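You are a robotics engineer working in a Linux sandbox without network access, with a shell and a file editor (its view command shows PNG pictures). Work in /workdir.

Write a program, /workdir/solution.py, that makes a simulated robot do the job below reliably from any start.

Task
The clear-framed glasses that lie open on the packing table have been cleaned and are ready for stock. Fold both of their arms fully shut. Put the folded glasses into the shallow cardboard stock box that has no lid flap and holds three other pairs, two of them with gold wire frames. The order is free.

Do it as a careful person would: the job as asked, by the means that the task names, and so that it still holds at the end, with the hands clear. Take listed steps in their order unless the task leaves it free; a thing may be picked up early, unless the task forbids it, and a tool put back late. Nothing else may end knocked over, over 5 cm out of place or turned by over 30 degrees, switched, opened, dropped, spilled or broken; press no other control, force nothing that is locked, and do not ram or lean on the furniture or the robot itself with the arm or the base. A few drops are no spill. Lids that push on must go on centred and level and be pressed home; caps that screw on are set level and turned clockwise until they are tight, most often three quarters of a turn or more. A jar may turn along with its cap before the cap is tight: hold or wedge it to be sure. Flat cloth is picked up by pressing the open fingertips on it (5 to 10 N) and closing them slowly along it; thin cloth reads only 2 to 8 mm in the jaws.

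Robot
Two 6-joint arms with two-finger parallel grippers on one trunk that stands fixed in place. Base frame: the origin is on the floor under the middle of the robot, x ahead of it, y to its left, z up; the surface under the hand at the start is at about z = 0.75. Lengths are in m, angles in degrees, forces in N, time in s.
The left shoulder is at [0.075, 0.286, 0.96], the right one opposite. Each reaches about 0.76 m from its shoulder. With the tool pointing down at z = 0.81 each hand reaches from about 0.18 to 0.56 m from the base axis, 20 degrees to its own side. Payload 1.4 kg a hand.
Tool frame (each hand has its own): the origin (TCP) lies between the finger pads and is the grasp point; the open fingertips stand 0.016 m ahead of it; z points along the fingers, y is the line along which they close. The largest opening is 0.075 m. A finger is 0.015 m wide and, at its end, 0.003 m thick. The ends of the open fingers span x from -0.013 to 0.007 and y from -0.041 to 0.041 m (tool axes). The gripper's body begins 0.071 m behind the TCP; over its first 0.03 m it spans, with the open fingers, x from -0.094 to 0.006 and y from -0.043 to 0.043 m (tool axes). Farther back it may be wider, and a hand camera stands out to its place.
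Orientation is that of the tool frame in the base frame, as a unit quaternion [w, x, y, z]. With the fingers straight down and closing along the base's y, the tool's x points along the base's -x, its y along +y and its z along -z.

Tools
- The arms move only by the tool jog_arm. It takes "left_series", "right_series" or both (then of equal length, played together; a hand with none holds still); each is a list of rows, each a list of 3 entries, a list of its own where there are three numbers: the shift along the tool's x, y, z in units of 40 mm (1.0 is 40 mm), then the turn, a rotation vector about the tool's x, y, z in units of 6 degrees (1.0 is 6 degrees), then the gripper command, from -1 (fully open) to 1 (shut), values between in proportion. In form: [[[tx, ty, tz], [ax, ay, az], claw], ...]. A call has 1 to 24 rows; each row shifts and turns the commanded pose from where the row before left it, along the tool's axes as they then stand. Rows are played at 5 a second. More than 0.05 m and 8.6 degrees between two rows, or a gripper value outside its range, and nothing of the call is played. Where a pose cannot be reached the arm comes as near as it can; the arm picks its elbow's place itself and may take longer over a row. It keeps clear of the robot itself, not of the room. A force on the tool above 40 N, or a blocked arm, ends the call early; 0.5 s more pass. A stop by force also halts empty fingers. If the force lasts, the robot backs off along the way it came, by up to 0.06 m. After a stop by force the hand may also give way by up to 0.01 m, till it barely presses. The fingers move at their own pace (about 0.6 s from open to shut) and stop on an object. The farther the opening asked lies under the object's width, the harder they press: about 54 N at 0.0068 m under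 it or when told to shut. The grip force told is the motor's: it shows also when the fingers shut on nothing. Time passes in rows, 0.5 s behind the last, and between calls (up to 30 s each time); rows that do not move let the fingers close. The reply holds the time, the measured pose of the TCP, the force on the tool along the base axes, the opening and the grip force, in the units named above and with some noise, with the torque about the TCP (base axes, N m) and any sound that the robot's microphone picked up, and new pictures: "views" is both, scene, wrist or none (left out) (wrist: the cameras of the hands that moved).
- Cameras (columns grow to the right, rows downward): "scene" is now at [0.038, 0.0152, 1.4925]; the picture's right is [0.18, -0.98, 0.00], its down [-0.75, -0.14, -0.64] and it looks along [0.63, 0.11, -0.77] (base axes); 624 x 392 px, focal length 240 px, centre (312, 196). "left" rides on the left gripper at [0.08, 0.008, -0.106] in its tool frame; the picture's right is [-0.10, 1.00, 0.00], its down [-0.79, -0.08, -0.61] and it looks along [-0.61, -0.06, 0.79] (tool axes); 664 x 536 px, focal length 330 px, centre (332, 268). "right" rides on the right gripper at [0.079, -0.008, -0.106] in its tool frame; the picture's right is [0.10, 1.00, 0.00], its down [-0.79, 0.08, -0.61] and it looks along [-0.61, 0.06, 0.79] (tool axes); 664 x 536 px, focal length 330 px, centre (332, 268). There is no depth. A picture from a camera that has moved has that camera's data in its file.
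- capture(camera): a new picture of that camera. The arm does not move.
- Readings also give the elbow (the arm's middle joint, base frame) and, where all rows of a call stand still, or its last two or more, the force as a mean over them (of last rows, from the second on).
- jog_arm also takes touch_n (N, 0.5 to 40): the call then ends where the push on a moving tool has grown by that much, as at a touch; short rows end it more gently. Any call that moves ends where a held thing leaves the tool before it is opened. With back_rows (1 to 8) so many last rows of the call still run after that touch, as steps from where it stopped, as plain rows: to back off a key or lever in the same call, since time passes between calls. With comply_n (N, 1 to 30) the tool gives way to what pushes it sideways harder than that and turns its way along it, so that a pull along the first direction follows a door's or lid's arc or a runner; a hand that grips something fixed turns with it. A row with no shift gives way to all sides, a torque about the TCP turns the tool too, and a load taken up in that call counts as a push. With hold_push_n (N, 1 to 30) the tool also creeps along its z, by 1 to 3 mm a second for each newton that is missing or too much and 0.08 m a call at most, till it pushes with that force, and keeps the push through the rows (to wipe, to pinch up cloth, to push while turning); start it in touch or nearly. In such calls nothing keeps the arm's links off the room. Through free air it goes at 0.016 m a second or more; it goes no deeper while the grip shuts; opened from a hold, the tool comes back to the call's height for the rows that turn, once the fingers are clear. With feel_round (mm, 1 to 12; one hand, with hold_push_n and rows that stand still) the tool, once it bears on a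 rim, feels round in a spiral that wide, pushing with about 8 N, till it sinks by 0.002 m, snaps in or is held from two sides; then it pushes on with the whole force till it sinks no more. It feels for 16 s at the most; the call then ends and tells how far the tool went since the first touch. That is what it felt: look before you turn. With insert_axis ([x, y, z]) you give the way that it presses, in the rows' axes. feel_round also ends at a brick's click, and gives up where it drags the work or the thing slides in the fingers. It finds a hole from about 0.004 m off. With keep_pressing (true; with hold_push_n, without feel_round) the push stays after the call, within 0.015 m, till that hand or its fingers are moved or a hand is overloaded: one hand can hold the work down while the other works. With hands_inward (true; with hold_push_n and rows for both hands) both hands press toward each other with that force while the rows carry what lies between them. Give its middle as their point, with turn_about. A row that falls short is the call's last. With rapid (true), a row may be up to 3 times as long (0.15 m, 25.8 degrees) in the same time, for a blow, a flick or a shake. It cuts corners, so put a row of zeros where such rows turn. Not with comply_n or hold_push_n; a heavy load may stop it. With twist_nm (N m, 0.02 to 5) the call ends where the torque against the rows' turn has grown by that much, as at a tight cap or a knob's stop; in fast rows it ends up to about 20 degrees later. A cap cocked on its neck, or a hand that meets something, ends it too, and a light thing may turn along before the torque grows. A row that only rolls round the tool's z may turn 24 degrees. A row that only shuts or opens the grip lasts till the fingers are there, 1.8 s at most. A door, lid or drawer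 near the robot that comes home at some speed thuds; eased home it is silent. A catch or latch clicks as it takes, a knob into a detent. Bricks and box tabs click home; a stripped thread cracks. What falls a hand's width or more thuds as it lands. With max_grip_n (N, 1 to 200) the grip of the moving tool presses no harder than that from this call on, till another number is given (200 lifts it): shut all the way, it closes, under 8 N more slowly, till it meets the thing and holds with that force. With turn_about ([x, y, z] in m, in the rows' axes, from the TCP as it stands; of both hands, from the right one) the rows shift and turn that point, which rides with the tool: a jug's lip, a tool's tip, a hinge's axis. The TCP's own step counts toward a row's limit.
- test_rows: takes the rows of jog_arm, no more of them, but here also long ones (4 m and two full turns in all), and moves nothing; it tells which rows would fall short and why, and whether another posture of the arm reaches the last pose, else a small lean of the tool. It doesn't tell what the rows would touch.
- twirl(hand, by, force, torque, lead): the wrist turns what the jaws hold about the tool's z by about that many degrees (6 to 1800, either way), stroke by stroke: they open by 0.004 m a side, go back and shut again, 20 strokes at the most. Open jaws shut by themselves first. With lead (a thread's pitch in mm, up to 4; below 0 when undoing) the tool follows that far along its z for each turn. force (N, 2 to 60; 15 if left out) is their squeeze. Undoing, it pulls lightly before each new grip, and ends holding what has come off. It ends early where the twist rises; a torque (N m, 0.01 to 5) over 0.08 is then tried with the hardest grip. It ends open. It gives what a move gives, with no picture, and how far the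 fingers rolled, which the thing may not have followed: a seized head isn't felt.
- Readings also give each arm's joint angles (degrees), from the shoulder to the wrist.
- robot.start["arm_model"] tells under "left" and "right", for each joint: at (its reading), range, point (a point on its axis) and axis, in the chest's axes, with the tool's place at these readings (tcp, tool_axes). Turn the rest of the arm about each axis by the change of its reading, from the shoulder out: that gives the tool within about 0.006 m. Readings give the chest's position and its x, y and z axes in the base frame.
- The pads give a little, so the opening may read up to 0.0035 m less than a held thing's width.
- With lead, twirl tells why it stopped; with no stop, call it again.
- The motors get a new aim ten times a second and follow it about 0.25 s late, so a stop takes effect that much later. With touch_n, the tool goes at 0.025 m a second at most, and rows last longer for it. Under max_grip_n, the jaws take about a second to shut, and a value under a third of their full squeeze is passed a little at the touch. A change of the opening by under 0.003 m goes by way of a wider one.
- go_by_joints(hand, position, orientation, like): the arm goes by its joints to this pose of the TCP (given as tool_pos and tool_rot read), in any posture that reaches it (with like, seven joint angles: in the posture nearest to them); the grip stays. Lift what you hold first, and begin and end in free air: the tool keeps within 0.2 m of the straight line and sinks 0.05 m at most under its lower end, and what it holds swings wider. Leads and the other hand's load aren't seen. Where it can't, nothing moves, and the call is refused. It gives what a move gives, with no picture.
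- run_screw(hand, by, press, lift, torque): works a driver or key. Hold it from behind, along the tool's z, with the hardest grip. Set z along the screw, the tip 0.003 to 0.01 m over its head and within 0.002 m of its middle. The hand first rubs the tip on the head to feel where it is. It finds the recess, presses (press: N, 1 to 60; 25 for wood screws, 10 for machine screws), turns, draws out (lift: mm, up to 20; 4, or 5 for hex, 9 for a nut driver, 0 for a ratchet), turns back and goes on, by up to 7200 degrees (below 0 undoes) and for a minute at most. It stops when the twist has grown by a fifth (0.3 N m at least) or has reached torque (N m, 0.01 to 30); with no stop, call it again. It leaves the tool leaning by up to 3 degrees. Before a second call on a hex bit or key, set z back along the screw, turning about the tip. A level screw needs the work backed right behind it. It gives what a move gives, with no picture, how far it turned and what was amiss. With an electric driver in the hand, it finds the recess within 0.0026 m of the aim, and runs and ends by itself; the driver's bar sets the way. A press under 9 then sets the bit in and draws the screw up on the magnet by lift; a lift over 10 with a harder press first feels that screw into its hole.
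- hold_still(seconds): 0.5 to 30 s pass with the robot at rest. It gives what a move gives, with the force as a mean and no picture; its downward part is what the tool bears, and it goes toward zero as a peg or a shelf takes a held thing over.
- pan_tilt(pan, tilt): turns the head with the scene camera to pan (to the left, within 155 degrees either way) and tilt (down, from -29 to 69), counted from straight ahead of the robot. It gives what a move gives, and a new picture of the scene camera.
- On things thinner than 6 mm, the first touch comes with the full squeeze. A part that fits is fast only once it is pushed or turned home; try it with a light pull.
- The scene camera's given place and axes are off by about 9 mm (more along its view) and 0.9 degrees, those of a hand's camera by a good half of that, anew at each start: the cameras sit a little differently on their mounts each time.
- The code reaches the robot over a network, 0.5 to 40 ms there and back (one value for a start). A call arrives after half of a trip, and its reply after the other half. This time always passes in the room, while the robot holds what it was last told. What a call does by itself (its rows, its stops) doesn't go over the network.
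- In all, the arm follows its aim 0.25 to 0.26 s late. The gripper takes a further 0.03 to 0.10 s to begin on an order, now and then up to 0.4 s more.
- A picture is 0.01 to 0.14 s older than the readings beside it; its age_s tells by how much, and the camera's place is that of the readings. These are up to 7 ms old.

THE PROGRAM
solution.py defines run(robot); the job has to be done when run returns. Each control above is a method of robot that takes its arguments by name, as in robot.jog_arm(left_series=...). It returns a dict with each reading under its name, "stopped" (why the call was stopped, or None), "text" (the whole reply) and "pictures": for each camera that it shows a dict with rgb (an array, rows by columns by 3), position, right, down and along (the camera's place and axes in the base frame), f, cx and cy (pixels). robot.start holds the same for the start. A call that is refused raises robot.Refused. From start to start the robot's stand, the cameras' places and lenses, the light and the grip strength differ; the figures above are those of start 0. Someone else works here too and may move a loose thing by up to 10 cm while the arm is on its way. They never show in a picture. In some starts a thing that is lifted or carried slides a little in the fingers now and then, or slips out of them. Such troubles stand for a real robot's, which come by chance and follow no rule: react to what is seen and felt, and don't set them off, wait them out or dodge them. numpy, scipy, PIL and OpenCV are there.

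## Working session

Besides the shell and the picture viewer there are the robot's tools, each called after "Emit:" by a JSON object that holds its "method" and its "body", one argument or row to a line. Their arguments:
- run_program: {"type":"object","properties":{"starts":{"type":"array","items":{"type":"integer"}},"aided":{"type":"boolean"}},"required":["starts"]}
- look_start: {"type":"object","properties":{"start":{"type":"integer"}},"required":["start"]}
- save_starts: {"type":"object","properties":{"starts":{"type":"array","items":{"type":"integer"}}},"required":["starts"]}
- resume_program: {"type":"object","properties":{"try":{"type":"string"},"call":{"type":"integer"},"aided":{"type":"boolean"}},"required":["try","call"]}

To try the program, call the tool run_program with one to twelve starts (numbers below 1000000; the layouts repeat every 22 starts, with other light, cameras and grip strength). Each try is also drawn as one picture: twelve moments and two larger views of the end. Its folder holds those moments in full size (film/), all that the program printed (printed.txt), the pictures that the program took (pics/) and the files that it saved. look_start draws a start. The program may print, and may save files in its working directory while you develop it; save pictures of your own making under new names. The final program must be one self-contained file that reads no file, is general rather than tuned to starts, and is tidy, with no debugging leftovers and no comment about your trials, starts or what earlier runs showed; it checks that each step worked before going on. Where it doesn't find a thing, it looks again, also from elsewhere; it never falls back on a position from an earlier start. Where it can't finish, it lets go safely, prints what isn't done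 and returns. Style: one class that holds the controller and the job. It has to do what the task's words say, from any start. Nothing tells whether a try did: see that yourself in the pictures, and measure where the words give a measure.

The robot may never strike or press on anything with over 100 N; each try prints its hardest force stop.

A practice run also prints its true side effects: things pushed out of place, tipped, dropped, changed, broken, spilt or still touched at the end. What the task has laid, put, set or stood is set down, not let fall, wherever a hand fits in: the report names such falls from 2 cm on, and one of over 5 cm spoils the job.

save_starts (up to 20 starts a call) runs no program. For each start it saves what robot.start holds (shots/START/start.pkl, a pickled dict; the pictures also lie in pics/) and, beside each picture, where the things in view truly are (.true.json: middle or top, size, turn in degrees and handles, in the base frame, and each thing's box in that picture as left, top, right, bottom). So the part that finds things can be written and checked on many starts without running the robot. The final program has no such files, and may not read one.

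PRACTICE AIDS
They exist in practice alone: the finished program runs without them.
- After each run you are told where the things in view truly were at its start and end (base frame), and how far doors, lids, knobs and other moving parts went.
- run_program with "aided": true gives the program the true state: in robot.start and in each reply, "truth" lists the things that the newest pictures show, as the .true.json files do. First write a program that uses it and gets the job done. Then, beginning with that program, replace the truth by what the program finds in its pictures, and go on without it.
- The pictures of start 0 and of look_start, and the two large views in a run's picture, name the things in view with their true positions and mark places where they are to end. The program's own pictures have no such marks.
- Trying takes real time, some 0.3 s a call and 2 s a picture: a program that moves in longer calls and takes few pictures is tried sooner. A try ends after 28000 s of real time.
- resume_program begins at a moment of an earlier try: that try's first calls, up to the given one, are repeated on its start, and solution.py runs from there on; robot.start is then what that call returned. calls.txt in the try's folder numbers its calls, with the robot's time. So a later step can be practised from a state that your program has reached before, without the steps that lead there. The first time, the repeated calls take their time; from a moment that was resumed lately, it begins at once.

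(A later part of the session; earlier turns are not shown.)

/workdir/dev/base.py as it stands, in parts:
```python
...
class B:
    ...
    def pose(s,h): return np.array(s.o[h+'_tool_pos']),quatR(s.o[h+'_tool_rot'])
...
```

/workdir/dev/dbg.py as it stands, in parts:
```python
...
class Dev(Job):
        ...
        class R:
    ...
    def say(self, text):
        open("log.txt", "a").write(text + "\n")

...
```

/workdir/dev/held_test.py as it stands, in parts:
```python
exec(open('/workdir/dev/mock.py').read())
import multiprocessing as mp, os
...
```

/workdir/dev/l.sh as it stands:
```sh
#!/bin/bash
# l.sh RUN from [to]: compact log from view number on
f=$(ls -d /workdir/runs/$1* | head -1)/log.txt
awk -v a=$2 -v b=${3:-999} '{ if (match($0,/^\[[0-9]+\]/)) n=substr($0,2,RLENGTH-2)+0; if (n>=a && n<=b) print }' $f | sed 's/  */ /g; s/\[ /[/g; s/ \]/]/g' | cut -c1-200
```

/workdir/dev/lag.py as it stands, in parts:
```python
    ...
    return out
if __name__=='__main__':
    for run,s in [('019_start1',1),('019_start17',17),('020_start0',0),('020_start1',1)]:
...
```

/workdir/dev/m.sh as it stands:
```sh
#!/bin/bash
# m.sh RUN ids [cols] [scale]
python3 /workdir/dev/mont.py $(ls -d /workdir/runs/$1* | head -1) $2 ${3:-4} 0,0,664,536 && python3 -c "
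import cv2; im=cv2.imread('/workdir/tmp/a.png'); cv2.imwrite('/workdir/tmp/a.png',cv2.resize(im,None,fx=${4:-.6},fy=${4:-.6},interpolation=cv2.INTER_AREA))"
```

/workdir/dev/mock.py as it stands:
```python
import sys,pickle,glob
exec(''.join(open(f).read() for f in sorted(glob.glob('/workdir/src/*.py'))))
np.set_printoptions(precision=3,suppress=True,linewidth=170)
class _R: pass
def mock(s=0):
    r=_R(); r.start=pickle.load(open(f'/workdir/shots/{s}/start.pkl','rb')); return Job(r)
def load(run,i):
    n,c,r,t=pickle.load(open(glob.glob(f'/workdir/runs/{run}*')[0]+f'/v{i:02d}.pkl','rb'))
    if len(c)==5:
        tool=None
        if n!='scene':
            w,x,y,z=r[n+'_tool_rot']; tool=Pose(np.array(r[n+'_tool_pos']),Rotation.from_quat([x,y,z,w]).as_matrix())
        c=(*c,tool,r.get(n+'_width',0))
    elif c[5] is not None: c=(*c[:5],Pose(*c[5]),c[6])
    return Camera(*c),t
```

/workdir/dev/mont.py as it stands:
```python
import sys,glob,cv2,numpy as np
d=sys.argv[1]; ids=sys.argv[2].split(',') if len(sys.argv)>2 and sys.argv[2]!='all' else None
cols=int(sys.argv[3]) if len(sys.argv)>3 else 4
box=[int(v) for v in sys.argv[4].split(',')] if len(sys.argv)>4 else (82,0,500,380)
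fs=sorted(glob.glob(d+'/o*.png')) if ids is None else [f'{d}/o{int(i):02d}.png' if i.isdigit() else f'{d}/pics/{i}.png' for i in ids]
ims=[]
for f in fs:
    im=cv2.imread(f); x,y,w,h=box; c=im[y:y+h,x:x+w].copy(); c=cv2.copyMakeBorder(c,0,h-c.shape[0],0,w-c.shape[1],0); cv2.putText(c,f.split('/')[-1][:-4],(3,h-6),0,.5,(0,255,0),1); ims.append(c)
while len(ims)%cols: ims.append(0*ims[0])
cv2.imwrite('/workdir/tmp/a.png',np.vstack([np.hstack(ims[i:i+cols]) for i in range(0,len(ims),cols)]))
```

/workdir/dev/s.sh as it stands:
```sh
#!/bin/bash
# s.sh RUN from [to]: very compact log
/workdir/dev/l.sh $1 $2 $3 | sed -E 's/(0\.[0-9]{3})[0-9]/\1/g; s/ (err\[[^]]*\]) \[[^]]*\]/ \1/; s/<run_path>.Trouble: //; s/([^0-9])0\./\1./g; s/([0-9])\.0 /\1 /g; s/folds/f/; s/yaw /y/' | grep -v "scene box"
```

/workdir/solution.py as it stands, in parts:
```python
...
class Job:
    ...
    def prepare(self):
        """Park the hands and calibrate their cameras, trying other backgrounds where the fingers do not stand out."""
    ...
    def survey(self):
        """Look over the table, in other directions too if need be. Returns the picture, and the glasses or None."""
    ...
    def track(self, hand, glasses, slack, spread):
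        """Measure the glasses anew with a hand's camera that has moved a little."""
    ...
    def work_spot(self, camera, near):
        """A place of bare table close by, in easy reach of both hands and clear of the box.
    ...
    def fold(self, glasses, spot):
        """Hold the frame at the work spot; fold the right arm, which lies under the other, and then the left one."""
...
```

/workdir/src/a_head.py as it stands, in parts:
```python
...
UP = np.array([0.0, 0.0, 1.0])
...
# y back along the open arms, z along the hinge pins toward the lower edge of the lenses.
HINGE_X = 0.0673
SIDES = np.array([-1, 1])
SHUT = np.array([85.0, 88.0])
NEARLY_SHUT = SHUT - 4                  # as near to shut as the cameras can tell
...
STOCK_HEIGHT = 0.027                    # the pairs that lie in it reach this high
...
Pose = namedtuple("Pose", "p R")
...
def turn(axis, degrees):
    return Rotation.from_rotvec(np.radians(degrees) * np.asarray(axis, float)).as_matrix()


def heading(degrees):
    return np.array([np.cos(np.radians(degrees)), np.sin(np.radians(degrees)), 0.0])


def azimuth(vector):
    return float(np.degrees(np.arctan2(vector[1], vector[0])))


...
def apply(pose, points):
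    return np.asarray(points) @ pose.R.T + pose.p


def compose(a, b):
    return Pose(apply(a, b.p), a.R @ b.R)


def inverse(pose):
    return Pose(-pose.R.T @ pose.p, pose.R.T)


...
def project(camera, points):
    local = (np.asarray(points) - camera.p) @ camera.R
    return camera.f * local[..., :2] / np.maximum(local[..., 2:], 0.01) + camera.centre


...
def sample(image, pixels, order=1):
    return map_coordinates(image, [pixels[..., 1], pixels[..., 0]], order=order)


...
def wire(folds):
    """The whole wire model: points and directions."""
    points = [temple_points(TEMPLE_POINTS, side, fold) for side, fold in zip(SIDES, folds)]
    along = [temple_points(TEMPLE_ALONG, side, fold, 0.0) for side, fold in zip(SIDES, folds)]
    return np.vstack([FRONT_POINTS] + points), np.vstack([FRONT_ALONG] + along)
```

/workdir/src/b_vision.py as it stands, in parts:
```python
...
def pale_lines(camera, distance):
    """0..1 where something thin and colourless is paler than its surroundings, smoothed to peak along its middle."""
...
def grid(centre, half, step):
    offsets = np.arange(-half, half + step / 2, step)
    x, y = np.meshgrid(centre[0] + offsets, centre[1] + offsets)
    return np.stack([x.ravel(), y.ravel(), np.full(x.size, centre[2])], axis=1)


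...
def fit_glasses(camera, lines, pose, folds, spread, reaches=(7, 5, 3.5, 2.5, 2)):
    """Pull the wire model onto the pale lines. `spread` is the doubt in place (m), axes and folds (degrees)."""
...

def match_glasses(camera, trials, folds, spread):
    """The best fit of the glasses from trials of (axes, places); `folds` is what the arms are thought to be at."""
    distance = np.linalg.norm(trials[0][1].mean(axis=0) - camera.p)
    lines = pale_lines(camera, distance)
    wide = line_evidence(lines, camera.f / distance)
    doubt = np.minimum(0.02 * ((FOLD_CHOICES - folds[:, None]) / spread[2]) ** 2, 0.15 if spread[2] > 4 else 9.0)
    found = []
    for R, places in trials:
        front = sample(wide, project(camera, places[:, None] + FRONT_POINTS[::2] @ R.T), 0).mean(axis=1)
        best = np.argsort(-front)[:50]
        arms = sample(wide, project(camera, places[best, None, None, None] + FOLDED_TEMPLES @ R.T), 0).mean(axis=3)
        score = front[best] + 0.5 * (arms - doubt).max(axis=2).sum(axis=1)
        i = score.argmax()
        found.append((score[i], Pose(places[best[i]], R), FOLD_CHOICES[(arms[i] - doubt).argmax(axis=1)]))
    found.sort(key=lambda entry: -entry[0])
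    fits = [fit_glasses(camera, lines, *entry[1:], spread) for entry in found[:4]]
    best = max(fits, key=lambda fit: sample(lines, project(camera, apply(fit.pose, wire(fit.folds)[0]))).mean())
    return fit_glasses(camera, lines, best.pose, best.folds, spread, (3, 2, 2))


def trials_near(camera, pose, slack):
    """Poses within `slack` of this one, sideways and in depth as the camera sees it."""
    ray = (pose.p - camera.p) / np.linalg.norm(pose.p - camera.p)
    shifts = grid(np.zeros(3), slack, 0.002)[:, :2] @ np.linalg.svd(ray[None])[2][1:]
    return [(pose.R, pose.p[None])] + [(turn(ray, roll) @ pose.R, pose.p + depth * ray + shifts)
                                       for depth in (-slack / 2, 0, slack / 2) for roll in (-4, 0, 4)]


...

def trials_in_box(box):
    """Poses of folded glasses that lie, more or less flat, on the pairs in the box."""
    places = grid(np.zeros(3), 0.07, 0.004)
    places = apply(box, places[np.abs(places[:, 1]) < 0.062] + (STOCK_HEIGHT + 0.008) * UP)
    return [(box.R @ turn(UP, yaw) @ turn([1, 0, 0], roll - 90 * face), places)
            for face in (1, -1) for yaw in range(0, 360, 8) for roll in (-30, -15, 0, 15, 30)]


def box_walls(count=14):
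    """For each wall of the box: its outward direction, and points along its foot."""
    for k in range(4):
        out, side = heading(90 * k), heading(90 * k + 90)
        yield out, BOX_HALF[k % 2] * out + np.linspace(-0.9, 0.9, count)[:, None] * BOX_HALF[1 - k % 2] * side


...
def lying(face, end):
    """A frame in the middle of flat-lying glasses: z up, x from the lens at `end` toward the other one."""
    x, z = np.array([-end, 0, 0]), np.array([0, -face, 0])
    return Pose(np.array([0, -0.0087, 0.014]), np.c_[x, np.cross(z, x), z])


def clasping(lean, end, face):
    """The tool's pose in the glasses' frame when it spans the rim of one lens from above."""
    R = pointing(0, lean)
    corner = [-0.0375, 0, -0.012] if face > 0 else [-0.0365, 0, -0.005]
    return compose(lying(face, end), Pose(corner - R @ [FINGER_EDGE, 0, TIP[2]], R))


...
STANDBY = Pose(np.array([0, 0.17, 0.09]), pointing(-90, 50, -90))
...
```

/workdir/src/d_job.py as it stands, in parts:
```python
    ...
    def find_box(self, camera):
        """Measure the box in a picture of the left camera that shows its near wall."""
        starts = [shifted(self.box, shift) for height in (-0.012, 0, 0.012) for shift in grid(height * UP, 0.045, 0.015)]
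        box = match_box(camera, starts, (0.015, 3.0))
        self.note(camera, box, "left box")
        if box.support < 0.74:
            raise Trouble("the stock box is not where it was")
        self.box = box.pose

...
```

View /workdir/tmp/a.png

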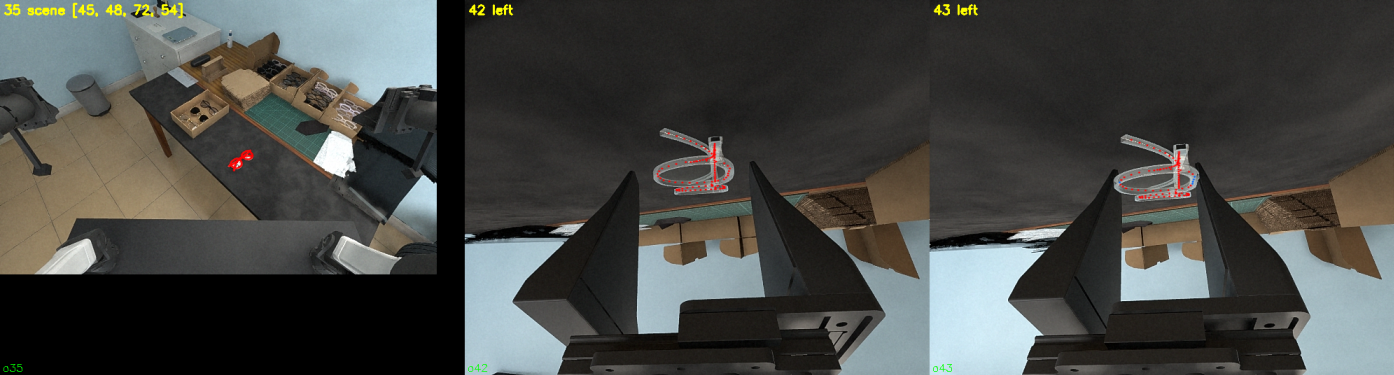

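```bash
cd /workdir
cat > dev/e9.py <<'E'

_ch = Dev.check_hold
def ch(self, folds=None, doubt=3.0, camera=None):
    out = _ch(self, folds, doubt, camera)
    if doubt == 8.0:
        try: self.left_seen = self.track("left", self.left_seen._replace(folds=folds), 0.012, (0.006, 4.0, 8.0))
        except Trouble: self.say("lost")
    return out
Dev.check_hold = ch
_tr = Dev.track
def tr_(self, hand, *a):
    s = _tr(self, hand, *a)
    if hand == "left": self.left_seen = s
    return s
Dev.track = tr_
def stop(self, *a): raise SystemExit
def go(j):
    j.prepare(); camera, glasses = j.survey()
    j.put_down = lambda p: 1/0
    j.fold(glasses, j.work_spot(camera, glasses.pose.p))
E
cat src/*.py dev/dbg.py dev/e9.py > solution.py
```

```text
(no output)
```

Emit:
{"method": "run_program", "body": {
  "starts": [2,5],
  "aided": true
}}

```text
start 2: the program ran to its end; ended at 128 s after 128 calls; force stops 0; side effects: clear glasses is still touched; picture: runs/028_start2/film.png
truly, at the start (base frame, m): right temple arm middle [0.489, 0.003, 0.758], turned to 0.5 degrees (shut 88.0, open 0.0); left temple arm middle [0.406, -0.093, 0.757], turned to 4.0 degrees (shut 85.0, open 0.0); clear glasses middle [0.498, -0.089, 0.773], turned -129.0 degrees; left stock box top [0.623, 0.156, 0.753], turned -135.0 degrees; gold wire glasses middle [0.565, 0.214, 0.766], turned -133.0 degrees; left temple arm middle [0.57, 0.204, 0.755], turned to 85.0 degrees (shut 85.0, open 0.0); right temple arm middle [0.576, 0.212, 0.761], turned to 87.6 degrees (shut 88.0, open 0.0); gold pilot sunglasses middle [0.615, 0.165, 0.766], turned -137.0 degrees; left stock box middle [0.623, 0.156, 0.779], turned -135.0 degrees; clear plastic bag middle [0.406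, -0.458, 0.753], its own corners [[0.356, -0.358, 0.755], [0.298, -0.429, 0.751], [0.461, -0.562, 0.751], [0.519, -0.491, 0.755]], 100% lying open; clear plastic bag middle [0.388, -0.479, 0.758], its own corners [[0.327, -0.385, 0.759], [0.277, -0.462, 0.762], [0.452, -0.576, 0.753], [0.503, -0.5, 0.759]], 100% lying open; clear plastic bag middle [0.39, -0.48, 0.755], its own corners [[0.316, -0.397, 0.754], [0.28, -0.48, 0.764], [0.47, -0.566, 0.753], [0.507, -0.482, 0.759]], 100% lying open; cutting mat middle [0.597, -0.335, 0.751], turned -135.0 degrees; black lens cloth middle [0.55, -0.411, 0.754], its own corners [[0.536, -0.321, 0.752], [0.557, -0.398, 0.753], [0.553, -0.494, 0.769], [0.558, -0.417, 0.753]], 73% lying open; brown oval glasses middle [0.664, 0.115, 0.766], turned -135.0 degrees; clear plastic bag middle [0.412, -0.508, 0.761], its own corners [[0.329, -0.434, 0.761], [0.302, -0.521, 0.765], [0.501, -0.584, 0.761], [0.529, -0.497, 0.762]], 100% lying open
truly, at the end (base frame, m): right temple arm middle [0.451, -0.086, 0.778], turned to 87.7 degrees (shut 88.0, open 0.0); left temple arm middle [0.454, -0.097, 0.775], turned to 85.0 degrees (shut 85.0, open 0.0); clear glasses middle [0.456, -0.089, 0.788], turned -48.0 degrees; left stock box top [0.623, 0.156, 0.753], turned -135.0 degrees; corner tab middle [0.714, -0.051, 0.807], turned to 5.0 degrees (shut 0.0, open 90.0); cutting mat middle [0.597, -0.335, 0.751], turned -135.0 degrees; left temple arm middle [0.668, 0.106, 0.755], turned to 85.0 degrees (shut 85.0, open 0.0); box near end wall middle [0.751, -0.021, 0.806], turned to 3.0 degrees (shut 0.0, open 90.0); brown oval glasses middle [0.664, 0.115, 0.766], turned -135.0 degrees; right temple arm middle [0.674, 0.113, 0.761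], turned to 87.6 degrees (shut 88.0, open 0.0); left stock box middle [0.623, 0.156, 0.779], turned -135.0 degrees; box front wall middle [0.772, -0.129, 0.804], turned to 0.0 degrees (shut 0.0, open 90.0); box front wall middle [0.773, -0.128, 0.806], turned to -0.0 degrees (shut 0.0, open 90.0); gold pilot sunglasses middle [0.615, 0.165, 0.766], turned -137.0 degrees; black lens cloth middle [0.55, -0.411, 0.754], its own corners [[0.536, -0.321, 0.752], [0.557, -0.398, 0.753], [0.553, -0.494, 0.769], [0.558, -0.417, 0.753]], 73% lying open; left temple arm middle [0.57, 0.204, 0.755], turned to 85.0 degrees (shut 85.0, open 0.0)
truly, parts that move: right temple arm turns from 88 (shut) to 0 (open) degrees: 0.5 at the start, 0.5 to 0.5 on the way, 0.5 at the end; left temple arm turns from 85 (shut) to 0 (open) degrees: 4 at the start, 4 to 4 on the way, 4 at the end; left temple arm turns from 85 (shut) to 0 (open) degrees: 85 at the start, 85 to 85 on the way, 85 at the end; right temple arm turns from 88 (shut) to 0 (open) degrees: 87.6 at the start, 87.6 to 87.6 on the way, 87.6 at the end; left temple arm turns from 85 (shut) to 0 (open) degrees: 4 at the start, 4 to 4 on the way, 4 at the end; right stock box flap turns from 90 (shut) to 0 (open) degrees: -3 at the start, -3 to -3 on the way, -3 at the end; right temple arm turns from 88 (shut) to 0 (open) degrees: 87.7 at the start, 87.7 to 87.7 on the way, 87.7 at the end; corner tab turns from 0 (shut) to 90 (open) degrees: 0 at the start, 0 to 0 on the way, 0 at the end
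p))
    ~~~~~~^^^^^^^^^^^^^^^^^^^^^^^^^^^^^^^^^^^^^^^^^^^^^^
  File "solution.py", line 888, in fold
    self.put_down(standing)
    ~~~~~~~~~~~~~^^^^^^^^^^
  File "solution.py", line 1126, in <lambda>
    j.put_down = lambda p: 1/0
                           ~^~
ZeroDivisionError: division by zero

start 5: the program ran to its end; ended at 136 s after 135 calls; force stops 0; side effects: clear glasses is still touched; picture: runs/028_start5/film.png
truly, at the start (base frame, m): right temple arm middle [0.559, 0.003, 0.758], turned to 0.5 degrees (shut 88.0, open 0.0); left temple arm middle [0.477, -0.093, 0.757], turned to 4.0 degrees (shut 85.0, open 0.0); clear glasses middle [0.568, -0.089, 0.773], turned -129.0 degrees; left stock box top [0.694, 0.156, 0.753], turned -135.0 degrees; gold wire glasses middle [0.636, 0.214, 0.766], turned -133.0 degrees; left temple arm middle [0.64, 0.204, 0.755], turned to 85.0 degrees (shut 85.0, open 0.0); right temple arm middle [0.647, 0.212, 0.761], turned to 87.6 degrees (shut 88.0, open 0.0); clear plastic bag middle [0.477, -0.458, 0.753], its own corners [[0.426, -0.358, 0.755], [0.369, -0.429, 0.751], [0.532, -0.562, 0.751], [0.589, -0.491, 0.755]], 100% lying open
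truly, at the end (base frame, m): right temple arm middle [0.47, -0.06, 0.779], turned to 87.7 degrees (shut 88.0, open 0.0); left temple arm middle [0.473, -0.071, 0.776], turned to 85.0 degrees (shut 85.0, open 0.0); clear glasses middle [0.475, -0.063, 0.789], turned -48.0 degrees; left stock box top [0.694, 0.156, 0.753], turned -135.0 degrees; corner tab middle [0.785, -0.051, 0.807], turned to 5.0 degrees (shut 0.0, open 90.0); cutting mat middle [0.668, -0.335, 0.751], turned -135.0 degrees; left stock box middle [0.694, 0.156, 0.779], turned -135.0 degrees; gold pilot sunglasses middle [0.686, 0.165, 0.766], turned -137.0 degrees; brown oval glasses middle [0.735, 0.115, 0.766], turned -135.0 degrees; gold wire glasses middle [0.636, 0.214, 0.766], turned -133.0 degrees; box near end wall middle [0.822, -0.021, 0.806], turned to 3.0 degrees (shut 0.0, open 90.0); box front wall middle [0.844, -0.128, 0.806], turned to -0.0 degrees (shut 0.0, open 90.0); black lens cloth middle [0.62, -0.411, 0.754], its own corners [[0.607, -0.321, 0.752], [0.628, -0.398, 0.753], [0.624, -0.494, 0.769], [0.629, -0.417, 0.753]], 73% lying open; corner tab middle [0.86, 0.006, 0.805], turned to 0.0 degrees (shut 0.0, open 90.0); clear plastic bag middle [0.477, -0.458, 0.753], its own corners [[0.426, -0.358, 0.755], [0.369, -0.429, 0.751], [0.532, -0.562, 0.751], [0.589, -0.491, 0.755]], 100% lying open; top box blank middle [0.881, -0.1, 0.805], turned -143.0 degrees
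truly, parts that move: right temple arm turns from 88 (shut) to 0 (open) degrees: 0.5 at the start, 0.5 to 0.5 on the way, 0.5 at the end; left temple arm turns from 85 (shut) to 0 (open) degrees: 4 at the start, 4 to 4 on the way, 4 at the end; left temple arm turns from 85 (shut) to 0 (open) degrees: 85 at the start, 85 to 85 on the way, 85 at the end; right temple arm turns from 88 (shut) to 0 (open) degrees: 87.6 at the start, 87.6 to 87.6 on the way, 87.6 at the end; right temple arm turns from 88 (shut) to 0 (open) degrees: 0.5 at the start, 0.1 to 87.7 on the way, 87.7 at the end; left temple arm turns from 85 (shut) to 0 (open) degrees: 4 at the start, 4 to 85 on the way, 85 at the end; corner tab turns from 0 (shut) to 90 (open) degrees: 0 at the start, 0 to 0 on the way, 0 at the end; corner tab turns from 0 (shut) to 90 (open) degrees: 5 at the start, 0 to 5 on the way, 0 at the end
p))
    ~~~~~~^^^^^^^^^^^^^^^^^^^^^^^^^^^^^^^^^^^^^^^^^^^^^^
  File "solution.py", line 888, in fold
    self.put_down(standing)
    ~~~~~~~~~~~~~^^^^^^^^^^
  File "solution.py", line 1126, in <lambda>
    j.put_down = lambda p: 1/0
                           ~^~
ZeroDivisionError: division by zero
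```

```bash
cd /workdir && dev/s.sh 028_start2 12 40 | grep '^\[' | sed -E 's/ t[0-9.]+ / /; s/G\[[^]]*\] //' | cut -c1-130; dev/m.sh 028_start2 14,16,18,20,26,28,30,32 4 .55
```

```text
[12] left p[.465 -.081 .768] y49.4 z[.27 -.15 .95] x-.07 f[2.8 4.6] sup[1. . 1.] 53 | y-132 t103 l=4.3 r=2.6
[13] left p[.465 -.083 .771] y49.8 z[.27 -.16 .95] x-.06 f[2.8 4.4] sup[1. . 1.] 56 | y-132 t103 l=4.3 r=2.6
[14] left p[.466 -.085 .769] y49.3 z[.26 -.16 .95] x-.05 f[2.8 4.8] sup[1. . 1.] 55 | y-132 t103 l=4.3 r=2.6
[15] right p[.462 -.074 .789] y49.2 z[.11 -.13 .98] x.03 f[3.8 38.8] sup[1. 1. 1.] 56 | y-132 t103 l=4.3 r=37.1
[16] left p[.467 -.083 .769] y47.4 z[.26 -.19 .95] x-.04 f[70.6 39.7] sup[.91 .62 1.] 68 | y-132 t103 l=4.4 r=37.1
[17] right p[.462 -.074 .789] y49.4 z[.12 -.13 .98] x.02 f[3.9 66.5] sup[1. 1. 1.] 54 | y-132 t103 l=4.4 r=65.8
[18] left p[.467 -.085 .771] y48.4 z[.24 -.18 .95] x-.03 f[3.3 65.6] sup[.87 .75 1.] 64 | y-132 t103 l=4.4 r=65.8
[19] right p[.462 -.074 .788] y48.5 z[.14 -.13 .98] x.00 f[2.7 83.4] sup[1. 1. 1.] 46 | y-132 t103 l=4.4 r=82.9
[20] left p[.467 -.086 .773] y47.2 z[.27 -.19 .94] x-.05 f[.5 82.] sup[.87 .94 1.] 60 | y-132 t103 l=4.4 r=83.0
[21] right p[.462 -.074 .788] y47.8 z[.14 -.12 .98] x-.00 f[2. 87.9] sup[1. 1. 1.] 43 | y-132 t103 l=4.4 r=87.3
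[22] left p[.466 -.086 .773] y47.5 z[.24 -.16 .96] x-.05 f[2.9 90.] sup[.84 1. 1.] 60 | y-132 t103 l=4.4 r=87.4
[23] right p[.462 -.074 .788] y48 z[.14 -.13 .98] x-.00 f[2.3 88.] sup[1. 1. 1.] 43 | y-132 t103 l=4.4 r=87.4
[24] right p[.462 -.074 .788] y48.2 z[.14 -.12 .98] x-.00 f[2.4 88.] sup[1. 1. 1.] 44 | y-132 t103 l=4.4 r=87.4
[25] left p[.470 -.073 .773] y45.4 z[.26 -.18 .95] x-.06 f[1.3 88.9] sup[.77 1. 1.] 46 | y-132 t103 l=4.4 r=87.4
[26] left p[.470 -.073 .774] y48.2 z[.26 -.17 .95] x-.04 f[4.4 88.9] sup[.78 1. 1.] 56 | y-132 t103 l=4.4 r=87.5
[27] left p[.469 -.075 .776] y48.4 z[.25 -.17 .95] x-.03 f[5. 89.5] sup[.78 1. 1.] 54 | y-132 t103 l=4.4 r=87.5
[28] right p[.463 -.075 .788] y49.2 z[.09 -.12 .99] x.03 f[37. 87.4] sup[1. 1. .92] 48 | y-132 t103 l=37.5 r=87.5
[29] left p[.472 -.080 .771] y47.6 z[.25 -.18 .95] x-.03 f[35.8 89.3] sup[.87 1. 1.] 84 | y-132 t103 l=37.6 r=87.5
[30] right p[.462 -.075 .787] y47.9 z[.1 -.13 .99] x.03 f[65.6 87.4] sup[1. 1. .83] 50 | y-132 t103 l=67.5 r=87.5
[31] left p[.470 -.080 .774] y50 z[.24 -.18 .95] x-.02 f[66.7 88.8] sup[.88 1. 1.] 79 | y-132 t103 l=67.5 r=87.5
[32] right p[.462 -.076 .786] y47.1 z[.11 -.13 .99] x.02 f[81.3 87.2] sup[1. 1. .85] 39 | y-132 t103 l=83.6 r=87.6
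[33] left p[.471 -.08 .775] y50.4 z[.22 -.17 .96] x-.01 f[88. 86.] sup[.84 1. 1.] 54 | y-132 t103 l=83.6 r=87.6
[34] right p[.463 -.076 .786] y47.2 z[.11 -.13 .99] x.02 f[82.8 87.2] sup[1. 1. .77] 36 | y-132 t103 l=85 r=87.6
[35] left p[.471 -.080 .775] y50.6 z[.22 -.17 .96] x-.01 f[88. 87.1] sup[.84 1. 1.] 50 | y-132 t103 l=85 r=87.6
[36] right p[.463 -.076 .785] y47.2 z[.11 -.13 .99] x.02 f[82.6 87.2] sup[1. 1. .77] 36 | y-132 t103 l=85 r=87.6
[37] right p[.462 -.076 .785] y47.3 z[.11 -.13 .99] x.02 f[82.7 87.3] sup[1. 1. .85] 37 | y-132 t103 l=85 r=87.6
[38] right p[.463 -.076 .785] y47.2 z[.11 -.12 .99] x.02 f[82.5 87.2] sup[1. 1. .77] 36 | y-132 t103 l=85 r=87.7
```

View /workdir/tmp/a.png

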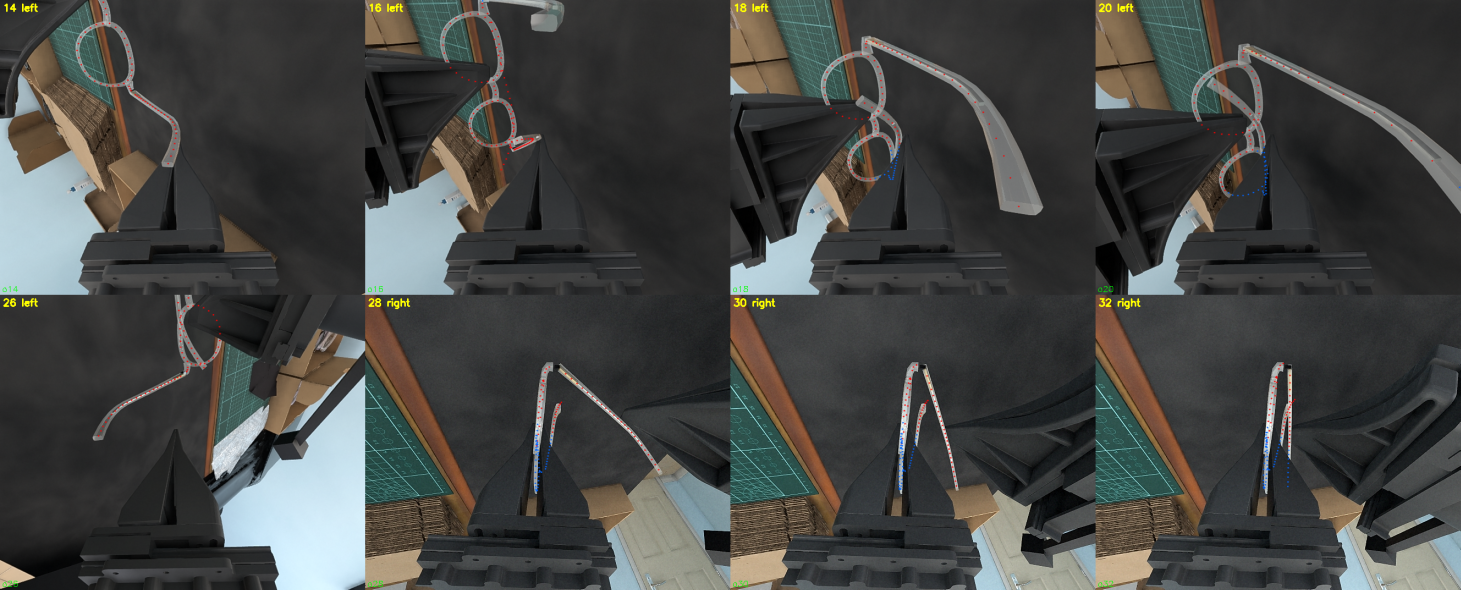

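```bash
cd /workdir
cat > dev/insp_test.py <<'E'
exec(open('/workdir/dev/mock.py').read())
import re, time
cases=[]
for f in sorted(glob.glob('/workdir/runs/0[23]*/log.txt')):
    L=open(f).read().split('\n'); n=0
    for a,b in zip(L,L[1:]):
        if ' inspect ' in b and 'left box' in a and n<3:
            n+=1; v=[float(x) for x in re.findall(r'-?\d*\.\d*',a.split('sup')[0].split('box')[1])]
            z=np.array(v[4:7]); z/=np.linalg.norm(z); x=heading(v[3]); x=x-z*(x@z); x/=np.linalg.norm(x)
            cases.append((f.split('/')[-2],int(b[1:b.index(']')]),Pose(np.array(v[:3]),np.c_[x,np.cross(z,x),z])))
if __name__=='__main__':
    ims=[]
    for run,i,box in cases:
        cam,t=load(run,i)
        L=pale_lines(cam,np.linalg.norm(box.p-cam.p))
        c=project(cam,box.p+0.03*UP).astype(int); sl=(slice(max(c[1]-80,0),max(c[1]-80,0)+160),slice(c[0]-120,c[0]+120))
        ims.append(np.vstack([cam.rgb[sl][:,:,::-1],cv2.cvtColor((255*L[sl]).astype(np.uint8),cv2.COLOR_GRAY2BGR)]))
    print([(c[0],c[1]) for c in cases])
    while len(ims)%6: ims.append(0*ims[0])
    cv2.imwrite('/workdir/tmp/a.png',np.vstack([np.hstack(ims[k:k+6]) for k in range(0,len(ims),6)]))
E
python3 dev/insp_test.py
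```

```text
[('022_start0', 48), ('022_start1', 72), ('022_start2', 51), ('022_start3', 51), ('023_start5', 45), ('023_start6', 79), ('023_start7', 46), ('023_start7', 47), ('023_start7', 51), ('023_start8', 49)]
```

View /workdir/tmp/a.png

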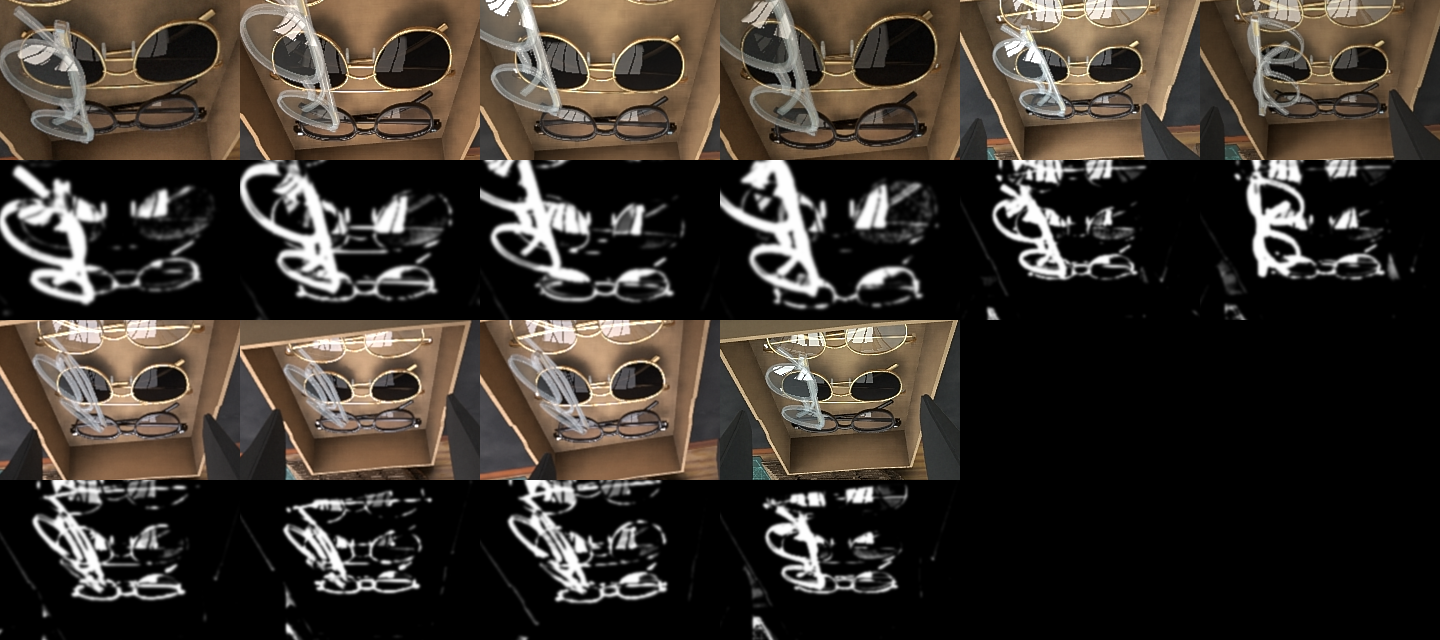

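```bash
cd /workdir && python3 - <<'E'
import re
p='src/b_vision.py'; s=open(p).read()
old=s[s.index('def trials_in_box(box):'):s.index('def box_walls')]
new='''def trials_in_box(box):
    """Poses of folded glasses that lie lengthwise on the pairs in the box, which lie crosswise."""
    places = grid(np.zeros(3), 0.07, 0.004)
    places = apply(box, places[np.abs(places[:, 1]) < 0.07] + (STOCK_HEIGHT + 0.008) * UP)
    return [(box.R @ turn(UP, yaw + end) @ turn([1, 0, 0], roll), places)
            for yaw in range(-42, 43, 7) for end in (0, 180) for roll in range(0, 360, 15)]


'''
s=s.replace(old,new)
s=s.replace('''def trials_near(camera, pose, slack):
    """Poses within `slack` of this one, sideways and in depth as the camera sees it."""''','''def trials_near(camera, pose, slack, doubt):
    """Poses within `slack` of this one, sideways and in depth as the camera sees it, and rolled by up to `doubt`."""''')
s=s.replace('''for depth in (-slack / 2, 0, slack / 2) for roll in (-4, 0, 4)]''','''for depth in (-slack / 2, 0, slack / 2) for roll in rolls]''')
s=s.replace('''    shifts = grid(np.zeros(3), slack, 0.002)[:, :2] @ np.linalg.svd(ray[None])[2][1:]
''','''    shifts = grid(np.zeros(3), slack, 0.002)[:, :2] @ np.linalg.svd(ray[None])[2][1:]
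    rolls = 4.0 * np.arange(-np.ceil(doubt / 5), np.ceil(doubt / 5) + 1)
''')
s=s.replace('''    corner = [-0.0375, 0, -0.012] if face > 0 else [-0.0365, 0, -0.005]
''','''    depth = 0.012 if face > 0 else 0.004
    corner = [-0.043 + (0.85 * depth + 0.001) * np.tan(np.radians(lean)), 0, -depth]
''')
open(p,'w').write(s)
E
cat > /tmp/t1.py <<'E'
__name__='x'
exec(open('/workdir/dev/insp_test.py').read())
for run,i,box in cases:
    cam,t=load(run,i); t0=time.time()
    s=match_glasses(cam,trials_in_box(box),SHUT,(0.008,8.0,4.0))
    g=[x for x in t if x['name']=='clear glasses'][0]
    print(run,i,apply(inverse(box),s.pose.p),round(azimuth(s.pose.R[:,0])),round(np.degrees(np.arccos(-s.pose.R[2,1]))),s.folds.round(),s.support.round(2),s.score,g['yaw'],g['tilt'],round(time.time()-t0,1))
for lean in (26,32,38,44,50):
  for face in (1,-1):
    g=compose(inverse(lying(face,1)),clasping(lean,1,face))
    poly=apply(g,np.array([[.007,0,-.05],[.007,0,.016],[-.005,0,.016],[-.005-.05*np.tan(np.radians(33)),0,-.034]]))[:,[0,2]]
    xs=[a[0]+(b[0]-a[0])*a[1]/(a[1]-b[1]) for a,b in zip(poly,poly[1:]) if a[1]*b[1]<0]
    print(lean,face,np.round(xs,4),np.mean(xs).round(4),end=' | ')
  print()
E
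python3 /tmp/t1.py
```

```text
022_start0 48 [ 0.013 -0.031  0.029] 132 17 [84. 85.] [1. 1. 1.] 71.0 -50.0 17 2.9
022_start1 72 [-0.009 -0.027  0.033] 136 20 [85. 87.] [0.98 0.96 0.92] 76.0 -45.0 21 2.8
022_start2 51 [ 0.002 -0.039  0.033] 133 88 [88. 90.] [0.74 0.71 1.  ] 50.0 -44.0 18 3.0
022_start3 51 [-0.015 -0.026  0.031] 135 19 [86. 87.] [1.   0.95 1.  ] 68.5 -44.0 19 3.0
023_start5 45 [-0.012 -0.03   0.033] 140 16 [85. 87.] [1. 1. 1.] 76.0 -37.0 13 2.9
023_start6 79 [-0.015 -0.055  0.028] 123 170 [83. 89.] [1. 1. 1.] 88.0 -56.0 171 3.0
023_start7 46 [-0.017 -0.029  0.035] 142 68 [88. 88.] [0.86 0.71 0.88] 40.5 -40.0 42 3.1
023_start7 47 [ 0.007 -0.033  0.036] -26 128 [87. 88.] [0.85 1.   0.88] 44.5 -40.0 42 3.0
023_start7 51 [-0.024 -0.037  0.034] -39 111 [88. 88.] [0.88 1.   0.83] 51.0 -40.0 42 2.8
023_start8 49 [-0.014 -0.029  0.032] 133 15 [85. 85.] [1. 1. 1.] 74.0 -46.0 15 2.9
26 1 [-0.043 -0.026] -0.0347 | 26 -1 [-0.043 -0.033] -0.0377 | 
32 1 [-0.043 -0.026] -0.0346 | 32 -1 [-0.043 -0.034] -0.0383 | 
38 1 [-0.044 -0.025] -0.0344 | 38 -1 [-0.043 -0.034] -0.0386 | 
44 1 [-0.044 -0.024] -0.034 | 44 -1 [-0.043 -0.035] -0.0386 | 
50 1 [-0.044 -0.023] -0.0334 | 50 -1 [-0.043 -0.034] -0.0385 | 
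```

```bash
cd /workdir && python3 - <<'E'
p='src/b_vision.py'; s=open(p).read()
s=s.replace('''    depth = 0.012 if face > 0 else 0.004
    corner = [-0.043 + (0.85 * depth + 0.001) * np.tan(np.radians(lean)), 0, -depth]
''','''    depth, behind = (0.012, 0.009) if face > 0 else (0.004, 0.0045)
    corner = [-LENS_X - behind + depth * np.tan(np.radians(lean)), 0, -depth]
''')
s=s.replace('def match_glasses(camera, trials, folds, spread):','def match_glasses(camera, trials, folds, spread, tries=4):')
s=s.replace('''    fits = [fit_glasses(camera, lines, *entry[1:], spread) for entry in found[:4]]
    best = max(fits, key=lambda fit: sample(lines, project(camera, apply(fit.pose, wire(fit.folds)[0]))).mean())
''','''    fits = [fit_glasses(camera, lines, *entry[1:], spread) for entry in found[:tries]]
    best = max(fits, key=lambda fit: fit.score + 100 * sample(lines, project(camera, apply(fit.pose, wire(fit.folds)[0]))).mean())
''')
open(p,'w').write(s)
p='src/a_head.py'; s=open(p).read()
s=s.replace('HINGE_X = 0.0673\n','HINGE_X = 0.0673\nLENS_X = 0.0345\n')
open(p,'w').write(s)
E
sed -i 's/(0.008,8.0,4.0))/(0.008,8.0,4.0),24)/' /tmp/t1.py; python3 /tmp/t1.py | head -10
grep -h "scene \[" runs/02[0-8]*/log.txt | sed -E 's/.*sup\[ *([0-9.]+) .*\] (-?[0-9]+) \|.*/\1 \2/' | sort -k2 -n | awk '{printf "%s/%s ",$1,$2}' | cut -c1-1100
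```

```text
022_start0 48 [ 0.013 -0.031  0.029] 132 17 [84. 85.] [1. 1. 1.] 71.0 -50.0 17 3.3
022_start1 72 [-0.009 -0.027  0.033] 136 20 [85. 87.] [0.98 0.96 0.92] 76.0 -45.0 21 3.3
022_start2 51 [-0.031 -0.041  0.029] 136 17 [85. 86.] [0.98 0.91 0.92] 77.5 -44.0 18 3.4
022_start3 51 [-0.016 -0.026  0.031] 135 19 [86. 87.] [1.   0.95 1.  ] 70.5 -44.0 19 3.4
023_start5 45 [-0.013 -0.03   0.033] 140 16 [85. 87.] [1. 1. 1.] 76.0 -37.0 13 3.2
023_start6 79 [-0.015 -0.055  0.028] 123 170 [83. 89.] [1. 1. 1.] 88.0 -56.0 171 3.2
023_start7 46 [-0.013 -0.032  0.033] 140 38 [84. 87.] [0.86 1.   1.  ] 71.5 -40.0 42 3.2
023_start7 47 [-0.012 -0.031  0.034] 141 38 [84. 87.] [0.97 1.   1.  ] 77.0 -40.0 42 3.2
023_start7 51 [-0.006 -0.036  0.036] -44 125 [88. 89.] [0.86 1.   0.83] 58.5 -40.0 42 3.2
023_start8 49 [-0.014 -0.029  0.032] 133 15 [85. 85.] [1. 1. 1.] 74.0 -46.0 15 3.4
0.34/14 0.38/15 0.35/16 0.52/17 0.49/18 0.77/18 0.37/20 0.48/20 0.55/20 0.58/20 0.52/22 0.54/22 0.51/25 0.49/26 0.52/26 0.57/26 0.52/30 0.65/30 0.66/30 0.52/33 0.66/34 0.77/43 0.86/62 0.85/72 0.88/72 0.85/74 0.78/75 0.92/75 0.88/76 0.95/82 0.92/84 1./86 0.94/90 0.95/90 0.98/90 1./90 0.94/92 1./92 1./92 0.95/93 0.97/93 0.94/95 1./95 0.92/96 1./96 0.95/97 1./97 0.97/98 0.98/98 1./98 1./98 1./98 1./99 1./100 1./100 1./102 1./102 1./102 1./102 1./102 1./102 1./103 1./103 1./103 1./103 1./103 1./103 1./103 1./104 
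```

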